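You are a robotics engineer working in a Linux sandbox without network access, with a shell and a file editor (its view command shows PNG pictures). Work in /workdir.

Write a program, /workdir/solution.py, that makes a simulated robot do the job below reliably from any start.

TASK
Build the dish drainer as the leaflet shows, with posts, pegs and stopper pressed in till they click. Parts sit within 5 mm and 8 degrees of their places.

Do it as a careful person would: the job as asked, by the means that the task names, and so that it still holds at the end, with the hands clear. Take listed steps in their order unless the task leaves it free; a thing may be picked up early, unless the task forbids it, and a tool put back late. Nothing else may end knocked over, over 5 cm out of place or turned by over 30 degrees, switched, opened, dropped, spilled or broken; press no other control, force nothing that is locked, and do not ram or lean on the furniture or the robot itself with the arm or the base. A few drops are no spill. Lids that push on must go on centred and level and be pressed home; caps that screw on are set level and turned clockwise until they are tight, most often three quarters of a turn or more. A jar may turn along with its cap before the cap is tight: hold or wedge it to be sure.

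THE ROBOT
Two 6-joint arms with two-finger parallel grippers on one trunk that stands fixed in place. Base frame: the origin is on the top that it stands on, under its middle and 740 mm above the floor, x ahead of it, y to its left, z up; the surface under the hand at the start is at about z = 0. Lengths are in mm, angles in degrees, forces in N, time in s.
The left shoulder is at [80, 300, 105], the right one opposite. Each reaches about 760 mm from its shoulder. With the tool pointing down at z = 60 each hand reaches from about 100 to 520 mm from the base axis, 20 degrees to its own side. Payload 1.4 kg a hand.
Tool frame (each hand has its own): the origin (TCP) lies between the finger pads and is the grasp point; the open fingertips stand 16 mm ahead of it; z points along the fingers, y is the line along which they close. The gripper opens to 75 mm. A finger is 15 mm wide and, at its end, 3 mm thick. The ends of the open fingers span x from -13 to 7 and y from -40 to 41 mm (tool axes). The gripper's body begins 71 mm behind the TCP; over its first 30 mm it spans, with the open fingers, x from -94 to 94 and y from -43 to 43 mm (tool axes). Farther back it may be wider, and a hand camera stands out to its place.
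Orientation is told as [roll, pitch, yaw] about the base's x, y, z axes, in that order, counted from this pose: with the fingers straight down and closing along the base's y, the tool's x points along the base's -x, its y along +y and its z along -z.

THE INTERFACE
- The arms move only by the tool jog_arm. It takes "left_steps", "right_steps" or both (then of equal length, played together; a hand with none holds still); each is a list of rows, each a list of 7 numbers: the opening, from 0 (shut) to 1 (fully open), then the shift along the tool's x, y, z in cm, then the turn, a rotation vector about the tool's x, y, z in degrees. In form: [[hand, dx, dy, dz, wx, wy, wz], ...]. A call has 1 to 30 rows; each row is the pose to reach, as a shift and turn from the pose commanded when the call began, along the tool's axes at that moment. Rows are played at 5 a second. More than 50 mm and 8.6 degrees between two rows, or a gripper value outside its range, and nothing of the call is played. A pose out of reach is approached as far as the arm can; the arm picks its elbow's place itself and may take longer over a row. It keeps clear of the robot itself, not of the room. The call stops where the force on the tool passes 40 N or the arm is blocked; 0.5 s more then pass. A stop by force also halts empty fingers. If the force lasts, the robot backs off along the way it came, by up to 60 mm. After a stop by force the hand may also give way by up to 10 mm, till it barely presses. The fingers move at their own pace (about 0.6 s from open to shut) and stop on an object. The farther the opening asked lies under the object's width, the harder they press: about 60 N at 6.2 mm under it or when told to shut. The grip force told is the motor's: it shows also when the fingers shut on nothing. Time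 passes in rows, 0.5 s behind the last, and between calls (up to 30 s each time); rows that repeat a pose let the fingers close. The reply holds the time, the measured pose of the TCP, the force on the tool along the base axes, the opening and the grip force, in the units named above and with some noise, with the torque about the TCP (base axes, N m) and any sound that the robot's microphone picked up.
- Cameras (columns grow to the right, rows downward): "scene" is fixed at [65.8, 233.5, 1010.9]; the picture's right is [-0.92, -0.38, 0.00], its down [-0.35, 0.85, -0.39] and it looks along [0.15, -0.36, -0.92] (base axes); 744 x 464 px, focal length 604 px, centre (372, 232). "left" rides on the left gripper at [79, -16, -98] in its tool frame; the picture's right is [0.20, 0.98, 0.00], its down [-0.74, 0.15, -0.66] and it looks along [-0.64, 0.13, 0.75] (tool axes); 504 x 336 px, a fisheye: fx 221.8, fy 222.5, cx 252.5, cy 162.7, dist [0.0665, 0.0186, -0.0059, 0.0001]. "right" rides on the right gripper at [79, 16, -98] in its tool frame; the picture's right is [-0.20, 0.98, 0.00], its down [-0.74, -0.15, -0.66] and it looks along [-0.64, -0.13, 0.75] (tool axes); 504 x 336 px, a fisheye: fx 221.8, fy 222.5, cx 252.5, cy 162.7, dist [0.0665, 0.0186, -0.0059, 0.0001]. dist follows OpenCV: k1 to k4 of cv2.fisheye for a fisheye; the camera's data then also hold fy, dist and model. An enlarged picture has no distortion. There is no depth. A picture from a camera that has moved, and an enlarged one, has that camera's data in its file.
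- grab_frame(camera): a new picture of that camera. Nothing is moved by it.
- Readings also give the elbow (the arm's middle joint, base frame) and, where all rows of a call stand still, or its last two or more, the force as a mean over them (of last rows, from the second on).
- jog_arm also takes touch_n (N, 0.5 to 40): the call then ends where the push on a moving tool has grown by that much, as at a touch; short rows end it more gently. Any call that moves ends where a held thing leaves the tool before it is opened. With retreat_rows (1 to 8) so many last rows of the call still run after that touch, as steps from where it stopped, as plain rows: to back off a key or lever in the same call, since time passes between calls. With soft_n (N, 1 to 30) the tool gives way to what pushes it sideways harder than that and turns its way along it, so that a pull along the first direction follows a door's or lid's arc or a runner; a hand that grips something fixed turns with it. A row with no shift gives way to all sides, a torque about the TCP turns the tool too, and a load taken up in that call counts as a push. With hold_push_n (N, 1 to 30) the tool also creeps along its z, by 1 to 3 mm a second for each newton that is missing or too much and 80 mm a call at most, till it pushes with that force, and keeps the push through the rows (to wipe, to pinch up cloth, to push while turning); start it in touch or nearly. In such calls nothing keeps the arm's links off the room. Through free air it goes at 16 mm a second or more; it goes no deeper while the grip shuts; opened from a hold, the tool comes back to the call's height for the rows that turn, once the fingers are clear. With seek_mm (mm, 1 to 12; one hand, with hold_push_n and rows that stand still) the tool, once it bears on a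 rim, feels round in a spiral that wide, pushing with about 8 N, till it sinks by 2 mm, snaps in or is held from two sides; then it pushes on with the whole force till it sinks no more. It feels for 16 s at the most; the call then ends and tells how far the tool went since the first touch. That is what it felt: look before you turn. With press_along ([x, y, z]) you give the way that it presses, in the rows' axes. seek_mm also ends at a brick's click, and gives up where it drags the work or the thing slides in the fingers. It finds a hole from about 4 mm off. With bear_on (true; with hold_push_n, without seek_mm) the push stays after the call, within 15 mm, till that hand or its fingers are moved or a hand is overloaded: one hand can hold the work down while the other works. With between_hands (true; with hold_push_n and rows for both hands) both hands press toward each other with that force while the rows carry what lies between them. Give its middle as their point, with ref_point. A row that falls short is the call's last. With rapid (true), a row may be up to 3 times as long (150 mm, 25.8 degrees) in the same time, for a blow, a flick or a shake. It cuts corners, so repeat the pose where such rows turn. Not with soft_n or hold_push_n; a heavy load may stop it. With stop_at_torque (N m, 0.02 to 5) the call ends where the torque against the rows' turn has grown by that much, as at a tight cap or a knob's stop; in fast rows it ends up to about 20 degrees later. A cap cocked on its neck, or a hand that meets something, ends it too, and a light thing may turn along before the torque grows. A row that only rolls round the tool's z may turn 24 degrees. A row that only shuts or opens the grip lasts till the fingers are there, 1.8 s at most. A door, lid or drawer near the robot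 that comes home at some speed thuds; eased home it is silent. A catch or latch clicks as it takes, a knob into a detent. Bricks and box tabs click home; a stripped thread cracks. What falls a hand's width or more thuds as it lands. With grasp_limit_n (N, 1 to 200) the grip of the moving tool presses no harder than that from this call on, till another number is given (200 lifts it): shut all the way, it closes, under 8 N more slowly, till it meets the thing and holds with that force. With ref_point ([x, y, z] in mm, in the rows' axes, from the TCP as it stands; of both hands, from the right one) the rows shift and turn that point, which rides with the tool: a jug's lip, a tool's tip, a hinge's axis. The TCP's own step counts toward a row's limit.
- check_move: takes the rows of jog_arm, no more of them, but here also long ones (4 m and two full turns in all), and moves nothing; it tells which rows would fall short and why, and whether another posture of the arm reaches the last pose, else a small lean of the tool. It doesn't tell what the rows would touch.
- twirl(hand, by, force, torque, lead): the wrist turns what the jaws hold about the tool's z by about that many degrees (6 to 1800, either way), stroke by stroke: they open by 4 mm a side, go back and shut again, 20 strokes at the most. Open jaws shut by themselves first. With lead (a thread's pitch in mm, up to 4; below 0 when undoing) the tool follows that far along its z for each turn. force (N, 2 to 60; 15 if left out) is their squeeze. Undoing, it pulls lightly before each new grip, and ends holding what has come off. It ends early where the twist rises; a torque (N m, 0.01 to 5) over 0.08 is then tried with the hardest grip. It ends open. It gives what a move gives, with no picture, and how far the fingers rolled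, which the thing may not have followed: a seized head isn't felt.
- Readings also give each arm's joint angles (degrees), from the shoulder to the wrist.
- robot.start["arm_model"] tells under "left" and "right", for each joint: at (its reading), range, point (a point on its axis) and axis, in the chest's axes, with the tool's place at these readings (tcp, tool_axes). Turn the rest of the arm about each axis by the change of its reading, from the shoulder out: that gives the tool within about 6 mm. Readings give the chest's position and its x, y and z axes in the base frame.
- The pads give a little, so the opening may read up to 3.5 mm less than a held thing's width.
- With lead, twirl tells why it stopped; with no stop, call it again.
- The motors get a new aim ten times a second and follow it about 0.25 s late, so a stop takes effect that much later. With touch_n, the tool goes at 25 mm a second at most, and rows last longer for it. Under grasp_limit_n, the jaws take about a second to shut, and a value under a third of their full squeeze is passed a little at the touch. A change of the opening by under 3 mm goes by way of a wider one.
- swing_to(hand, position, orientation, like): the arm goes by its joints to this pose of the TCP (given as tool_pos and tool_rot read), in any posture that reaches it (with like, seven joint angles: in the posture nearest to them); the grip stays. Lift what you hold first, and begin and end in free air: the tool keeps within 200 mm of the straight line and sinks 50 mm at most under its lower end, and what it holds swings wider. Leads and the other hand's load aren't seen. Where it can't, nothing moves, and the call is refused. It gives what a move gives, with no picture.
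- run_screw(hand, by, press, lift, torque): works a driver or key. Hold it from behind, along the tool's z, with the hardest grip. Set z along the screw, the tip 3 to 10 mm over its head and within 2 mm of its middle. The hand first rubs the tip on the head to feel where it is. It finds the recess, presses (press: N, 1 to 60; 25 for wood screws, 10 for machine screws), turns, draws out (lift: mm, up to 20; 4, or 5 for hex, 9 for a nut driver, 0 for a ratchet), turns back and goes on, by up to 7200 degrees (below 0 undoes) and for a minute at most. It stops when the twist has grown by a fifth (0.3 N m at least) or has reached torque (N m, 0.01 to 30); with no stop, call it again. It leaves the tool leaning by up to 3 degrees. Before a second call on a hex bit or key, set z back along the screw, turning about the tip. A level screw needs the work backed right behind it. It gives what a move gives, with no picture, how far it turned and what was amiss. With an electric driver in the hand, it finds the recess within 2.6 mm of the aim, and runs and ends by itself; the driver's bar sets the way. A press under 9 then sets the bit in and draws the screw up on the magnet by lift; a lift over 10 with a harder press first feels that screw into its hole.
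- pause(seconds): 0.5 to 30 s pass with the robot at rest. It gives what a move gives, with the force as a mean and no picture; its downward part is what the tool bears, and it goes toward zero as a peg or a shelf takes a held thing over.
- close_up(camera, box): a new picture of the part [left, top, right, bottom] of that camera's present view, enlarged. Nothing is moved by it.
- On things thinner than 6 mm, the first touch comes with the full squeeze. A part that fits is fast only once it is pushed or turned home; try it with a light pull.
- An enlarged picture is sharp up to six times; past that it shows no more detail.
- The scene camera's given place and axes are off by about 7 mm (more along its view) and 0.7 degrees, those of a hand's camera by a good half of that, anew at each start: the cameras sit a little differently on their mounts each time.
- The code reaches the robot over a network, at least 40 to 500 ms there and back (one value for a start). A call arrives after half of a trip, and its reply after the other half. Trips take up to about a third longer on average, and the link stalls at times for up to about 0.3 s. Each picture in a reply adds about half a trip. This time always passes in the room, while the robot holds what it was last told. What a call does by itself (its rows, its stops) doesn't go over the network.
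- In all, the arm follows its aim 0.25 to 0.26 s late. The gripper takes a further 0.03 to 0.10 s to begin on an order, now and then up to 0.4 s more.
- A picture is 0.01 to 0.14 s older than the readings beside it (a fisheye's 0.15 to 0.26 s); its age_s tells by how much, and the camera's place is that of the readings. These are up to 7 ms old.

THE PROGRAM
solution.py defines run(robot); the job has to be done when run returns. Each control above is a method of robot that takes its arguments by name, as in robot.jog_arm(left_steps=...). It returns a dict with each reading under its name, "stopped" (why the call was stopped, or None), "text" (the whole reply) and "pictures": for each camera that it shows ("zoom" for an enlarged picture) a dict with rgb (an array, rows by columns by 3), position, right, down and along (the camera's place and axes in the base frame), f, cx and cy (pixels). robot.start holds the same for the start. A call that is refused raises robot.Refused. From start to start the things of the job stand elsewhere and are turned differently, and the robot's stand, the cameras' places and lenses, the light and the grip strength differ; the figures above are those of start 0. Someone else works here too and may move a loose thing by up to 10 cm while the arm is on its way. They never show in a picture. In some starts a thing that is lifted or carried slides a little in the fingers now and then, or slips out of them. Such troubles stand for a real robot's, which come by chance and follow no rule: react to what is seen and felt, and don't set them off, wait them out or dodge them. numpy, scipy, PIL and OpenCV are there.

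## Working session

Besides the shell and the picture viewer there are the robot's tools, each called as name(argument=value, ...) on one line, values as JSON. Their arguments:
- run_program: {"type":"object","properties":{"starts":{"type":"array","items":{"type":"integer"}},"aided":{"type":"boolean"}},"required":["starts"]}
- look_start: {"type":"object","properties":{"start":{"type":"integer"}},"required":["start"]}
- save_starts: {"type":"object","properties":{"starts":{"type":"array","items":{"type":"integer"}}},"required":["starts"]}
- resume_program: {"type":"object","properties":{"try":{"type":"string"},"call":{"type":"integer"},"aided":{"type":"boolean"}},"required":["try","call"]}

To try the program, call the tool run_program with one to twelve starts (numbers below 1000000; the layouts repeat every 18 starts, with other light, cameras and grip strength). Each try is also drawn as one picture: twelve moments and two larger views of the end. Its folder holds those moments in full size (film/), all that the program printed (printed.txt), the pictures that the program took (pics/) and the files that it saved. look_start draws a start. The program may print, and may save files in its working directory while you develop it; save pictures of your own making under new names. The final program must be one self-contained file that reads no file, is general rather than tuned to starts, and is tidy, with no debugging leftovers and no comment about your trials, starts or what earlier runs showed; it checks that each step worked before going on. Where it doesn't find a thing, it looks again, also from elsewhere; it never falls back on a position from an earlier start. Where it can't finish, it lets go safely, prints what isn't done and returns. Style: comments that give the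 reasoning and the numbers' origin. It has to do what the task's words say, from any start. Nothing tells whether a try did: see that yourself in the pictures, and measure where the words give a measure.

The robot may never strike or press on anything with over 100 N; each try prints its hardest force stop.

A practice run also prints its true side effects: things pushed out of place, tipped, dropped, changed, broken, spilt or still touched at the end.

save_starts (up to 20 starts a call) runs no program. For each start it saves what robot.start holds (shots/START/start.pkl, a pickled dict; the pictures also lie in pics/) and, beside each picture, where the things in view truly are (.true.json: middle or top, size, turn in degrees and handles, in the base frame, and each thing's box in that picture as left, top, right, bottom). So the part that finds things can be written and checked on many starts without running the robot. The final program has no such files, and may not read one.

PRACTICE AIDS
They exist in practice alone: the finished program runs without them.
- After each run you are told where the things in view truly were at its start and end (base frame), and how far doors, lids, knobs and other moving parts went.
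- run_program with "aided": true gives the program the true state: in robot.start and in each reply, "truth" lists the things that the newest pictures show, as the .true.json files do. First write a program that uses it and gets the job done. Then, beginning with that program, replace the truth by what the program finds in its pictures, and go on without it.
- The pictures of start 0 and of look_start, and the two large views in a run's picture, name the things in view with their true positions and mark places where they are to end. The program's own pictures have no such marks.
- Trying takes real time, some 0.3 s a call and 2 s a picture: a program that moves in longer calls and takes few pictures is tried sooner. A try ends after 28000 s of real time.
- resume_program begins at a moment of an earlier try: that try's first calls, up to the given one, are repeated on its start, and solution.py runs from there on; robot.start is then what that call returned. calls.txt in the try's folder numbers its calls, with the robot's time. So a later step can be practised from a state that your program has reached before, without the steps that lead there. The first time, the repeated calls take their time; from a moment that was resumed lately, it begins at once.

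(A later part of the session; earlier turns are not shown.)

View /workdir/tmp/a.png

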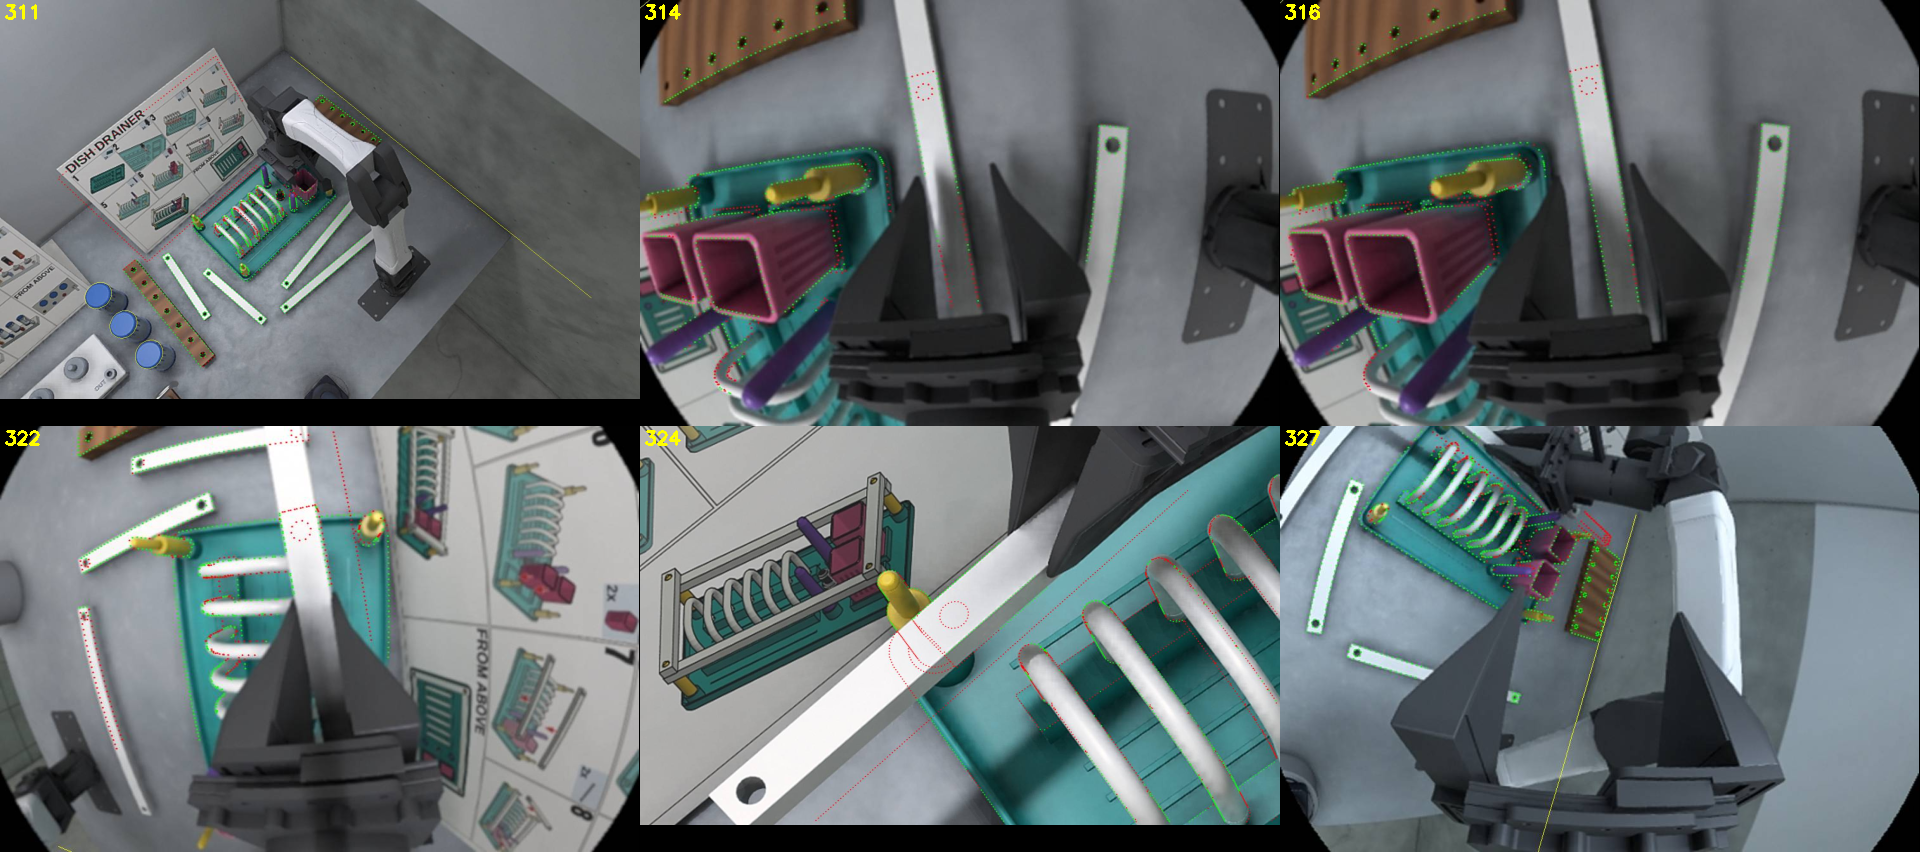

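```bash
cd /workdir && sed -n 120,392p src/e_world.py
```

```text
    def __init__(self, belief, name, start):
        self.belief, self.name, self.base = belief, name, BASES[name]
        self.side = np.sign(self.base[1])
        self.own = belief.add(np.eye(24))
        self.forget()
        self.way = np.zeros(6)  # -1 to 1: on which side each joint's play is taken up
        self.read = read_pose(start, name)
        self.q = angles(self.base, self.read)
        self.lever = self.levers(self.q)
        self.opening = start[name + '_grip_width']
        mount = inv(self.read) @ View.placed(start['pictures'][name])
        self.camera = Thing(belief, 'camera', self, mount, spread(3.0, 0.4))
        self.held = None

    def forget(self):
        """Sets the errors back to what is known of any such arm."""
        doubts = np.radians(self.OFFSET + self.SAG_DOUBT + self.PLAY_DOUBT + self.SLACK)
        self.belief.fade(self.own, 0.0, np.diag(doubts ** 2))
        self.belief.x[self.own] = np.radians([0] * 6 + self.SAG + self.PLAY + [0] * 6)

    def levers(self, q):
        frames = links(self.base, q)
        weight_at = frames[6][..., :3, 3] - 120 * frames[6][..., :3, 2]
        return np.stack([np.cross(F[..., :3, axis], weight_at - F[..., :3, 3])[..., 2]
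                         for F, (_, axis) in zip(frames, CHAIN)], -1) / -100

    def error(self, lever, way, x=None):
        offset, sag, play, slack = (self.belief.x if x is None else x)[self.own].reshape(4, 6)
        return offset + sag * lever + play * way + slack

    def true_angles(self, x=None):
        return self.q + self.error(self.lever, self.way, x)

    def reading_for(self, q, way=0.0):
        """What the joints read when they truly stand at q."""
        return q - self.error(self.levers(q - self.belief.x[self.own[:6]]), way)

    def pose(self, x=None):
        return links(self.base, self.true_angles(x))[6]

    def unknowns(self):
        return self.own

    def pass_through(self, q):
        travel = np.degrees(np.abs(q - self.q))
        self.way = np.clip(self.way + np.degrees(q - self.q) / 0.15, -1, 1)
        keep = np.exp(-travel / 3)
        self.belief.fade(self.own[18:], keep, np.diag(np.radians(self.SLACK) ** 2 * (1 - keep ** 2)))
        # The offsets themselves differ a little from posture to posture.
        self.belief.fade(self.own[:6], 1.0, np.diag(np.radians(0.06) ** 2 * travel / 60))
        self.q = q

    def set_slack(self, degrees):
        """Starts the slack anew: wide while a touch may bend the arm, narrow afterwards."""
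        self.belief.fade(self.own[18:], 0.0, np.diag(np.radians(degrees) ** 2))

    def absorb(self, read):
        self.read = read
        self.pass_through(angles(self.base, read))
        self.lever = self.levers(self.q)

    def balls(self, q, opening):
        """The hand's balls and the links' balls at true angles q."""
        frames = links(self.base, q)
        hand = carried(frames[6], np.vstack([finger_balls(opening), palm_balls(opening, self.side)]))
        return hand, np.concatenate([carried(frames[k], b) for k, b in LINK_BALLS.items()], -2)

    def load(self):
        """The held part's balls in the tool's frame."""
        return carried(self.held.relative(), part_balls(self.held.kind)) if self.held else np.zeros((0, 4))

    def bulk(self, q, loaded=True):
        """The whole arm as a few big balls."""
        frames, half = links(self.base, q), self.opening / 2
        hand = [palm_balls(self.opening, self.side), [(-3, 0, 0, half + 16), (-15, 0, -32, half + 28)]]
        return np.concatenate([carried(frames[6], np.vstack(hand + [self.load()] * loaded))]
                              + [carried(frames[k], b) for k, b in LINK_BALLS.items()], -2)


class Shot:
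    """A picture, its camera, and where the robot itself is in the way. Good until that camera moves."""

    def __init__(self, world, name, pic, whole=None):
        self.name, self.pic, self.view = name, pic, View(pic, whole and whole.view.gain)
        self.arm = world.arms.get(name)
        self.camera = self.arm.camera if self.arm else world.scene
        self.aim = inv(whole.view.given) @ self.view.given if whole else np.eye(4)
        mask = np.zeros((self.view.h, self.view.w), np.uint8)
        back = inv(self.pose())
        for arm in world.arms.values():
            hand, limbs = arm.balls(arm.true_angles(), arm.opening)
            if arm is self.arm:
                fingers = Shape('black', finger_pieces(arm.opening) + [block(48, 75, -100, -62, at=(-42, 0))])
                for _, _, uv in silhouettes(self.view, fingers, back @ arm.pose()):
                    cv2.fillPoly(mask, [uv], 1, shift=4)
                    cv2.polylines(mask, [uv], True, 1, int(self.view.f[0] / 60), shift=4)
            balls = carried(back, limbs[:6] if arm is self.arm else np.vstack([hand, limbs]))
            balls = balls[balls[:, 2] > balls[:, 3]]
            far = balls[:, 2] if self.view.dist is None else np.linalg.norm(balls[:, :3], axis=1)
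            radii = self.view.f[0] * (balls[:, 3] + 4) / far
            for uv, r in zip(np.clip(self.view.project(balls[:, :3]), -4000, 4000), radii):
                cv2.circle(mask, (int(uv[0]), int(uv[1])), int(r + 1), 1, -1)
        self.blocked = mask > 0

    def fill_from(self, earlier):
        """Fills in what the arms hide now from an earlier picture of the same fixed camera."""
        now, then = (np.minimum(cv2.distanceTransform((~s.blocked).astype(np.uint8), cv2.DIST_L2, 3), 30)
                     for s in (self, earlier))
        both = (now >= 30) & (then >= 30)
        old = earlier.view.rgb * self.view.rgb[both].mean(0) / earlier.view.rgb[both].mean(0)
        share = cv2.blur((then > now).astype(np.float32), (5, 5))[..., None]
        rgb = np.clip(share * old + (1 - share) * self.view.rgb, 0, 255).astype(np.uint8)
        self.view, self.blocked = View({**self.pic, 'rgb': rgb}), self.blocked & earlier.blocked
        return self

    def frozen(self):
        """A copy that stays good after the camera has moved."""
        kept = copy.copy(self)
        kept.camera = Thing(Belief(), 'camera', None, self.camera.pose())
        return kept

    def pose(self, x=None):
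        return self.camera.pose(x) @ self.aim

    def pixels(self, points):
        return self.view.project(apply(inv(self.pose()), points))

    def shows(self, points):
        """Which points lie in the picture, with no arm in front."""
        uv = self.pixels(points)
        ahead = apply(inv(self.pose()), points)[..., 2] > 10
        px = np.clip(uv, 0, [self.view.w - 1, self.view.h - 1]).astype(int)
        return ahead & self.view.inside(uv) & ~self.blocked[px[..., 1], px[..., 0]]

    def on_level(self, uv, z):
        """Where the rays through these pixels meet the height z."""
        C = self.pose()
        d = self.view.rays(uv) @ C[:3, :3].T
        return C[:3, 3] + d * ((z - C[2, 3]) / np.minimum(d[..., 2:], -0.05))


KIT = {'tray': 1, 'leaflet': 1, 'holder': 1, 'rack': 1, 'long rail': 2, 'short rail': 2, 'cup': 2, 'stopper': 1,
       'hoop': 6, 'post': 4, 'peg': 2}


class World:
    def __init__(self, start):
        self.belief = Belief()
        self.arms = {name: Arm(self.belief, name, start) for name in BASES}
        self.scene = Thing(self.belief, 'camera', None, View.placed(start['pictures']['scene']), spread((6, 6, 9), 0.7))
        self.things = [Thing(self.belief, kind) for kind, count in KIT.items() for _ in range(count)]
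        self.tray, self.leaflet, self.holder, self.rack = self.things[:4]
        for part, place in zip(self.all('post') + self.all('peg'), HOLDER_PLACES[1:]):
            part.put(self.holder, place, IN_HOLE[part.kind])
        for part, place in zip(self.all('hoop'), RACK_PLACES):
            part.put(self.rack, place, IN_HOLE[part.kind])
        # The jars and the wall are kept as rays of the scene camera, so that they follow its corrections.
        self.jar_rays, self.wall_rays = [], []

    def rays_to(self, points):
        return list(apply(inv(self.scene.pose()), np.reshape(points, (-1, 3))))

    def on_rays(self, rays, z):
        C = self.scene.pose()
        return [C[:3, 3] + d * (z - C[2, 3]) / d[2] for d in np.reshape(rays, (-1, 3)) @ C[:3, :3].T]

    @property
    def jars(self):
        return self.on_rays(self.jar_rays, JAR_LID)

    @property
    def wall(self):
        """Two points on the foot of the wall that bounds the table on the right, if it was seen."""
        return self.on_rays(self.wall_rays, 0.0)

    def standing(self, but=()):
        """The kind, shape and pose of all that is known to stand about, the jars included."""
        return ([(t.kind, t.shape, t.pose()) for t in self.known() if t not in but]
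                + [('jar', SHAPES['jar'], flat(x, y)) for x, y, _ in self.jars])

    def right_edge(self):
        return np.mean(self.wall, 0)[1] if self.wall else -740.0

    def all(self, kind):
        return [t for t in self.things if t.kind == kind]

    def known(self):
        return [t for t in self.things if t.known]

    def loose(self):
        """The things that stand on the table by themselves, or are to be sought there."""
        return [t for t in self.things if t.parent is None]

    def standing_in(self, thing):
        return [t for t in self.things if t.parent is thing]

    def other(self, arm):
        return next(a for a in self.arms.values() if a is not arm)

    def free_places(self, part):
        """The places in the tray, the rack or the holder that fit this part and are empty."""
        places = [(self.tray, seat) for kind, seat in SEATS if kind == part.kind]
        places += [(self.rack, seat) for seat in RACK_PLACES if part.kind == 'hoop']
        places += [(self.holder, seat) for seat in HOLDER_PLACES if part.kind in PLUGGED]
        return [(board, seat) for board, seat in places if board.known and self.occupant(board, seat) is None]

    def occupant(self, board, seat):
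        return next((t for t in self.standing_in(board) if gap(t.local, seat)[0] < 1), None)

    def done(self, seat):
        part = self.occupant(self.tray, seat)
        return part is not None and part.home

    def left_edge(self):
        """Where the neighbouring kit begins."""
        return min([jar[1] for jar in self.jars] + [570]) + 30

    def absorb(self, reply):
        for name, arm in self.arms.items():
            arm.absorb(read_pose(reply, name))
            arm.opening = reply[name + '_grip_width']

    def doubt(self, arm, q, thing):
        """By how many mm the thing's place would be unsure, seen from the hand in posture q."""
        lever = arm.levers(q)
        reading = q - arm.error(lever, 0.0)
        _, J = self.belief.slope(lambda x: inv(links(arm.base, reading + arm.error(lever, 0.0, x))[6]) @ thing.pose(x),
                                 np.union1d(arm.own, thing.unknowns()), self.belief.x)
        return math.sqrt(np.trace(J[:3] @ self.belief.P @ J[:3].T))

    def hiding(self, shot, T, size, but=()):
        """Silhouettes of the things that may hide or border something of that size at camera-frame pose T."""
        back, layers = inv(shot.pose()), []
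        for kind, shape, there in self.standing(but):
            S = back @ there
            apart = math.acos(min(float(unit(S[:3, 3]) @ unit(T[:3, 3])), 1.0))
            reach = size / np.linalg.norm(T[:3, 3]) + extent(shape) / np.linalg.norm(S[:3, 3])
            if kind != 'leaflet' and apart < reach:
                layers.append((shape.colour, silhouettes(shot.view, shape, S)))
        return layers

    def match(self, shot, thing, extra=0.0, along=(), cov=None):
        """Fits a thing, and the things `along` with it, near where it is believed to be."""
        prior = inv(shot.pose()) @ thing.pose()
        body = Body(thing.shape, *[(t.shape, inv(thing.pose()) @ t.pose()) for t in along])
        others = self.hiding(shot, prior, extent(thing.shape), [thing, *along])
        if cov is None:
            _, J = self.belief.slope(*self.model(shot, thing), self.belief.x)
            cov = J @ self.belief.P @ J.T + spread(0.2, 0.1) + extra
        return locate(shot.view, body, prior, cov, others, shot.blocked)

    @staticmethod
    def model(shot, thing):
        return (lambda x: inv(shot.pose(x)) @ thing.pose(x)), np.union1d(shot.camera.unknowns(), thing.unknowns())

    def accept(self, shot, thing, fit):
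        self.belief.update(*self.model(shot, thing), fit)

    def calibrate(self, shot):
        """The fingers' outline tells how the camera sits on the hand."""
        arm = shot.arm
        prior, J = self.belief.slope(*self.model(shot, arm), self.belief.x)
        below = np.zeros_like(shot.blocked)
        below[int(0.68 * shot.view.h):] = True  # there the fingers merge with the gripper's body
        fit = locate(shot.view, Body(Shape('black', finger_pieces(arm.opening))), prior,
                     J @ self.belief.P @ J.T, (), below)
        if fit.share > 0.5:
            self.accept(shot, arm, fit)
        return fit


def extent(shape):
    return max(float(np.linalg.norm(piece, axis=1).max()) for piece in shape.pieces)
```

```bash
cd /workdir && sed -n 150,449p src/b_vision.py
```

```text
def turned(*profile):
    """Convex turned piece from (radius, height) pairs."""
    return np.vstack([ring(r, z) for r, z in profile])


def block(hx, hy, z0, z1, at=(0, 0)):
    return np.vstack([oblong(hx, hy, z0, at=at), oblong(hx, hy, z1, at=at)])


def along_loop(loop, step):
    """Points and tangents, evenly spread round a closed polygon."""
    seg = np.roll(loop, -1, 0) - loop
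    ends = np.cumsum(np.linalg.norm(seg, axis=1))
    n = max(int(ends[-1] / step), 6)
    s = (np.arange(n) + 0.5) * ends[-1] / n
    i = np.searchsorted(ends, s)
    tangent = unit(seg[i])
    return loop[i] + seg[i] - tangent * (ends[i] - s)[:, None], tangent


class Shape:
    """A thing's look: convex pieces, whose outline is used, and sharp edges of faces that look along axis `up`.

    A face loop runs counter-clockwise round a face, clockwise round a hole in it.
    """

    def __init__(self, colour, pieces, faces=(), outline=True, low=False, up=2):
        self.colour, self.pieces, self.faces = colour, list(pieces), list(faces)
        self.outline, self.low, self.up = outline, low, up


class Body:
    """Shapes at their poses, seen as one rigid thing."""

    def __init__(self, *members):
        self.members = [(m, np.eye(4)) if isinstance(m, Shape) else m for m in members]


def outline_of(piece, T):
    """The corners of a convex piece that form its outline, seen from the origin of T's frame."""
    P = apply(T, piece)
    mid = unit(unit(P).mean(0))
    depth = P @ mid
    if depth.min() < 1.0:
        return None
    a = unit(np.cross(mid, [0.3, 0.9, 0.1]))
    xy = np.stack([P @ a, P @ np.cross(mid, a)], 1) / depth[:, None]
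    return piece[cv2.convexHull(xy.astype(np.float32), returnPoints=False)[:, 0]]


def silhouettes(view, shape, S):
    """For each piece of a shape at camera-frame pose S: its distance, its outline, and that in pixels."""
    found = []
    for piece in shape.pieces:
        loop = outline_of(piece, S)
        if loop is not None:
            # A fisheye bends long edges, so these get points in between.
            dense = np.linspace(loop, np.roll(loop, -1, 0), 8 if np.ptp(loop, axis=0).max() > 40 else 1, False, axis=1)
            uv = view.project(apply(S, dense.reshape(-1, 3)))
            far = np.linalg.norm(apply(S, piece.mean(0))) + 1e4 * shape.low
            found.append((far, loop, np.round(np.clip(uv, -4000, 4000) * 16).astype(np.int32)))
    return found


def edge_points(view, body, T, others=(), blocked=None, spacing=3.5, most=900):
    """The visible edge points of `body` at camera-frame pose T: places, tangents and kinds.

    All pieces, also those of `others` (colour, silhouettes), are painted far to near to tell what is hidden.
    """
    layers = [(s.colour, silhouettes(view, s, T @ L)) for s, L in body.members] + list(others)
    X, tan, kind, owner, sharp = [], [], [], [], []
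    for k, (shape, L) in enumerate(body.members):
        eye = inv(T @ L)[:3, 3]
        loops = [(loop, shape.colour, False) for _, loop, _ in layers[k][1] if shape.outline]
        loops += [(loop[::-1], name, True) for loop, name in shape.faces if (eye - loop[0])[shape.up] > 5]
        for loop, name, is_face in loops:
            p, t = along_loop(loop, spacing * max(np.linalg.norm(eye), 60.0) / view.f[0])
            X.append(apply(L, p))
            tan.append(t @ L[:3, :3].T)
            kind += [name] * len(p)
            owner += [k + 1] * len(p)
            sharp += [is_face] * len(p)
    if not X:
        return np.zeros((0, 3)), np.zeros((0, 3)), np.array([], str)
    ids = np.zeros((view.h, view.w), np.uint8)
    paint = [(far, k + 1, uv) for k, (_, pieces) in enumerate(layers) for far, _, uv in pieces]
    for _, k, uv in sorted(paint, key=lambda item: -item[0]):
        cv2.fillPoly(ids, [uv], k, shift=4)
    if blocked is not None:
        ids[blocked] = 255
    X, tan, kind, owner, sharp = np.vstack(X), np.vstack(tan), np.array(kind), np.array(owner), np.array(sharp)
    uv, normal = edge_pixels(view, T, X, tan)
    ok = view.inside(uv) & (apply(T, X)[:, 2] > 5)

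    def id_at(offset):
        px = np.round(uv + offset * normal).astype(int)
        return ids[np.clip(px[:, 1], 0, view.h - 1), np.clip(px[:, 0], 0, view.w - 1)]

    inner, outer = id_at(-1.5), id_at(2.2)
    colours = np.array([''] + [colour for colour, _ in layers] + [''] * (255 - len(layers)))
    ok &= (inner == owner) & (outer != 255)
    ok &= np.where(sharp, (outer == owner) | (outer == 0) | (colours[outer] == 'teal'),
                   colours[outer] != colours[owner])
    on_tray = np.isin(kind, ('white', 'pink', 'purple', 'yellow')) & (colours[outer] == 'teal')
    kind = np.where(on_tray, np.char.add(kind, ' on teal'), kind)
    keep = np.flatnonzero(ok)
    if len(keep) > most:
        keep = keep[np.linspace(0, len(keep) - 1, most).astype(int)]
    return X[keep], tan[keep], kind[keep]


def edge_pixels(view, T, X, tan):
    """Pixels and outward normals; loops run clockwise in the picture, so outward is to the left."""
    uv = view.project(apply(T, X))
    d = unit(view.project(apply(T, X + 0.2 * tan)) - uv)
    return uv, np.stack([d[:, 1], -d[:, 0]], 1)


def nudged(T, x):
    """T after a shift x[:3] and a turn x[3:] along its own axes."""
    return T @ pose(x[:3], rot(x[3:]))


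def twist(A, B):
    """The nudge that takes A to B."""
    D = inv(A) @ B
    return np.r_[D[:3, 3], rotvec(D)]


def adjoint(T):
    """Maps a small motion along the axes of T's own frame to the frame that T is given in."""
    R, p = T[:3, :3], T[:3, 3]
    A = np.zeros((6, 6))
    A[:3, :3] = A[3:, 3:] = R
    A[:3, 3:] = np.cross(p, R.T).T
    return A


def spread(shift, turn):
    """Covariance of a pose that is unsure by `shift` (mm) and `turn` (degrees)."""
    return np.diag(np.r_[np.broadcast_to(shift, 3), np.radians(np.broadcast_to(turn, 3))] ** 2)


def moved_to(cov, T):
    """A covariance along the axes of T's own frame, for the frame that T is given in."""
    return adjoint(T) @ cov @ adjoint(T).T


def pixel_rates(view, T, X):
    """How each point's pixel moves with a nudge of T: points by 2 by 6."""
    uv = view.project(apply(T, X))
    steps = np.diag([0.01] * 3 + [1e-4] * 3)
    return np.stack([(view.project(apply(nudged(T, s), X)) - uv) / s.sum() for s in steps], -1)


def find_edges(view, uv, normal, kind, reach):
    """Along each normal, the offset to the best edge of its kind, and that edge's strength."""
    s = np.arange(-reach - 2.5, reach + 2.51, 0.5)
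    line = uv[:, None] + s[None, :, None] * normal[:, None]
    side = np.stack([-normal[:, 1], normal[:, 0]], 1)[:, None]
    light = sum(look_up(view.light, line + k * side) for k in (-0.8, 0, 0.8)) / 3
    c = light ** (1 / 2.2)
    slope = np.zeros((len(uv), len(s) - 8))
    right = np.zeros_like(slope)
    for name in set(kind):
        m = kind == name
        colour, mix = EDGE_KINDS.get(name, (name, None))
        drop = light[m][:, 3:-5] - light[m][:, 5:-3]
        score = colour_score(c[m], colour)
        if mix is None:  # dark channels count for more, as they do in the picture's values
            usual = c[m].mean(1, keepdims=True) + 0.15
            scale = (usual.max(-1, keepdims=True) / usual) ** 1.2
            # A round part darkens towards its outline, so a change along its own colour counts for less.
            own = unit((light[m] * score[..., None] ** 2).sum(1, keepdims=True) * scale)
            slope[m] = np.linalg.norm(drop * scale - 0.5 * (drop * scale * own).sum(-1, keepdims=True) * own, axis=-1)
            # The part may mirror the tray, or the tray may shine: one of the two scores tells them apart.
            scores = [score] + ([colour_score(c[m], 'tinged')] if name.endswith('on teal') else [])
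            right[m] = np.max([np.maximum(v[:, :-8], v[:, 1:-7]) * (1 - np.minimum(v[:, 8:], v[:, 7:-1])) for v in scores], 0)
        else:
            slope[m] = drop @ np.array(mix, np.float32)
            right[m] = np.maximum(score[:, :-8], score[:, 1:-7])
        if name == 'teal top':  # beyond it lies more of the tray or a hole
            right[m] *= np.maximum(score, soft(c[m].max(-1), 0.45, 0.3))[:, 8:]
    s = s[4:-4]
    peak = (slope[:, 1:-1] >= slope[:, :-2]) & (slope[:, 1:-1] > slope[:, 2:])
    power = np.where(peak, slope[:, 1:-1], 0) * right[:, 1:-1] / (2.2 * c.max(-1)[:, 5:-5] ** 1.2 + 0.05)
    best = np.argmax(np.sqrt(np.maximum(power, 0)) * np.exp(-0.5 * (s[1:-1] / reach) ** 2), 1)
    rows = np.arange(len(uv))
    a, b, d = (slope[rows, best + k] for k in range(3))
    offset = s[best + 1] + 0.25 * (a - d) / np.minimum(a - 2 * b + d, -1e-6)
    return np.clip(offset, -reach, reach), power[rows, best]


def outbid(uv, normal, offset):
    """Which points have found an edge that lies nearer to another edge of the model.

    A rail's side is as white as its top or as grey as the table, so of its two edges often only one shows.
    """
    i, j = np.nonzero((cdist(uv + offset[:, None] * normal, uv) < np.hypot(offset, 2.5)[:, None]) & (normal @ normal.T > 0.9))
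    apart = ((uv[j] - uv[i]) * normal[i]).sum(1)
    lost = np.zeros(len(uv), bool)
    lost[i[(np.abs(apart) > 0.5) & (np.abs(offset[i] - apart) < np.abs(offset[i]))]] = True
    return lost


class Fit:
    """A body's pose in the camera's frame, and the share and count of its `total` edge points that matched.

    `info` and `pull` are what the picture alone tells: curvature and slope of its log-likelihood at T.
    """

    def __init__(self, T, info=None, pull=None, share=0.0, count=0, total=0):
        self.T, self.info, self.pull = T, info, pull
        self.share, self.count, self.total = share, count, total
        self.surprise = 0.0  # the squared number of standard deviations from the expected pose

    def shows(self, least=0.45):
        return self.share > least and self.count >= 10

    def denies(self):
        """Enough of the body should be in sight, and it isn't."""
        return self.share < 0.3 and self.total >= 20


def refine(view, body, T, prior, cov, others=(), blocked=None, reaches=(6, 4, 2.5, 2, 2)):
    """Pulls the model's edges onto the picture's, held by the prior pose and its covariance."""
    hold = np.linalg.inv(cov + 1e-12 * np.eye(6))
    px = max(view.f[0] / 450, 1.0) if view.dist is None else 1.0
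    for k, reach in enumerate(reaches):
        if k % 2 == 0:
            X, tan, kind = edge_points(view, body, T, others, blocked)
        if len(X) < 8:
            return Fit(T)
        uv, normal = edge_pixels(view, T, X, tan)
        offset, power = find_edges(view, uv, normal, kind, reach * px)
        J = np.einsum('ni,nij->nj', normal, pixel_rates(view, T, X))
        spare = outbid(uv, normal, offset) & (power > 0.03) & np.char.startswith(kind, 'white')
        trust = soft(power, 0.015, 0.07) * ~spare
        back, x = twist(T, prior), np.zeros(6)
        for scale in (0.6, 0.35, 0.22):
            miss = offset - J @ x
            # Neighbouring points share their errors, so each counts as 0.7 px of noise.
            w = trust / (1 + (miss / (scale * reach * px)) ** 2) ** 2 / (0.7 * px) ** 2
            info = J.T @ (J * w[:, None])
            x = np.linalg.solve(info + hold, J.T @ (w * offset) + hold @ back)
        T = nudged(T, x)
    hit = ((np.abs(offset - J @ x) < 0.9 * px) & (trust > 0.3))[~spare]
    return Fit(T, info, J.T @ (w * (offset - J @ x)), float(hit.mean()), int(hit.sum()), len(hit))


def guesses(view, body, prior, cov, others=(), blocked=None, keep=4):
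    """Likely poses: random draws from the prior, scored on blurred edges and drawn again more narrowly."""
    X, tan, kind = edge_points(view, body, prior, others, blocked, most=260)
    if len(X) < 8:
        return []
    rng = np.random.default_rng(1)
    uv, normal = edge_pixels(view, prior, X, tan)
    J = pixel_rates(view, prior, X)
    root = np.linalg.cholesky(cov + 1e-12 * np.eye(6))
    moves = J @ root
    metric = np.einsum('nij,nik->jk', moves, moves) / len(X)
    sizes, axes = np.linalg.eigh(metric)
    z, width = rng.normal(size=(1500, 6)) * 1.2, math.sqrt(sizes[-1])
    if width < 1.5:  # within the reach of a plain refinement
        return []
    seen = np.ones((view.h, view.w), np.float32) if blocked is None else (~blocked).astype(np.float32)
    for blur in np.geomspace(max(width / 3.5, 1.5), 1.2, 3):
        at = uv + (z @ moves.reshape(-1, 6).T).reshape(len(z), -1, 2)
        score = -0.004 * len(X) * (z ** 2).sum(1)
        for name in set(kind):
            m = kind == name
            colour, mix = EDGE_KINDS.get(name, (name, None))
            level = 0.5 * view.colour(colour) if mix is None or name in ('teal', 'wood') else view.img @ np.float32(mix)
            level = cv2.GaussianBlur(level, (0, 0), blur)
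            there = cv2.GaussianBlur(view.colour(colour) * seen, (0, 0), blur)
            step = blur * normal[m]
            drop = look_up(level, at[:, m] - step) - look_up(level, at[:, m] + step)
            score += (np.tanh(drop / 0.15) * look_up(there, at[:, m] - step) * view.inside(at[:, m], 0)).sum(1)
        ranked, best = z[np.argsort(-score)[:300]], []
        while len(ranked) and len(best) < 12:
            best.append(ranked[0])
            d = ranked - ranked[0]
            ranked = ranked[np.einsum('ni,ij,nj->n', d, metric, d) > (2 * blur) ** 2]
        jitter = axes * np.minimum(0.7, 0.8 * blur / np.sqrt(np.maximum(sizes, 1e-9)))
        z = np.repeat(best, 80, 0)
        z += rng.normal(size=z.shape) @ jitter.T * (np.arange(len(z)) % 80 > 0)[:, None]
    return [nudged(prior, root @ b) for b in best[:keep]]


def locate(view, body, prior, cov, others=(), blocked=None):
    """The best fit of a body near its prior pose."""
    hold = np.linalg.inv(cov + 1e-12 * np.eye(6))
    fits = [refine(view, body, T, prior, cov, others, blocked)
            for T in [prior] + guesses(view, body, prior, cov, others, blocked)]
    for fit in fits:
        x = twist(prior, fit.T)
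        fit.surprise = x @ hold @ x
    # Beyond a hundred, more edge points are no more proof: they share their errors.
    weight = 100 / max(100, *(fit.total for fit in fits))
    return max(fits, key=lambda fit: weight * fit.count * (0.5 + fit.share) - 0.7 * fit.surprise)
```

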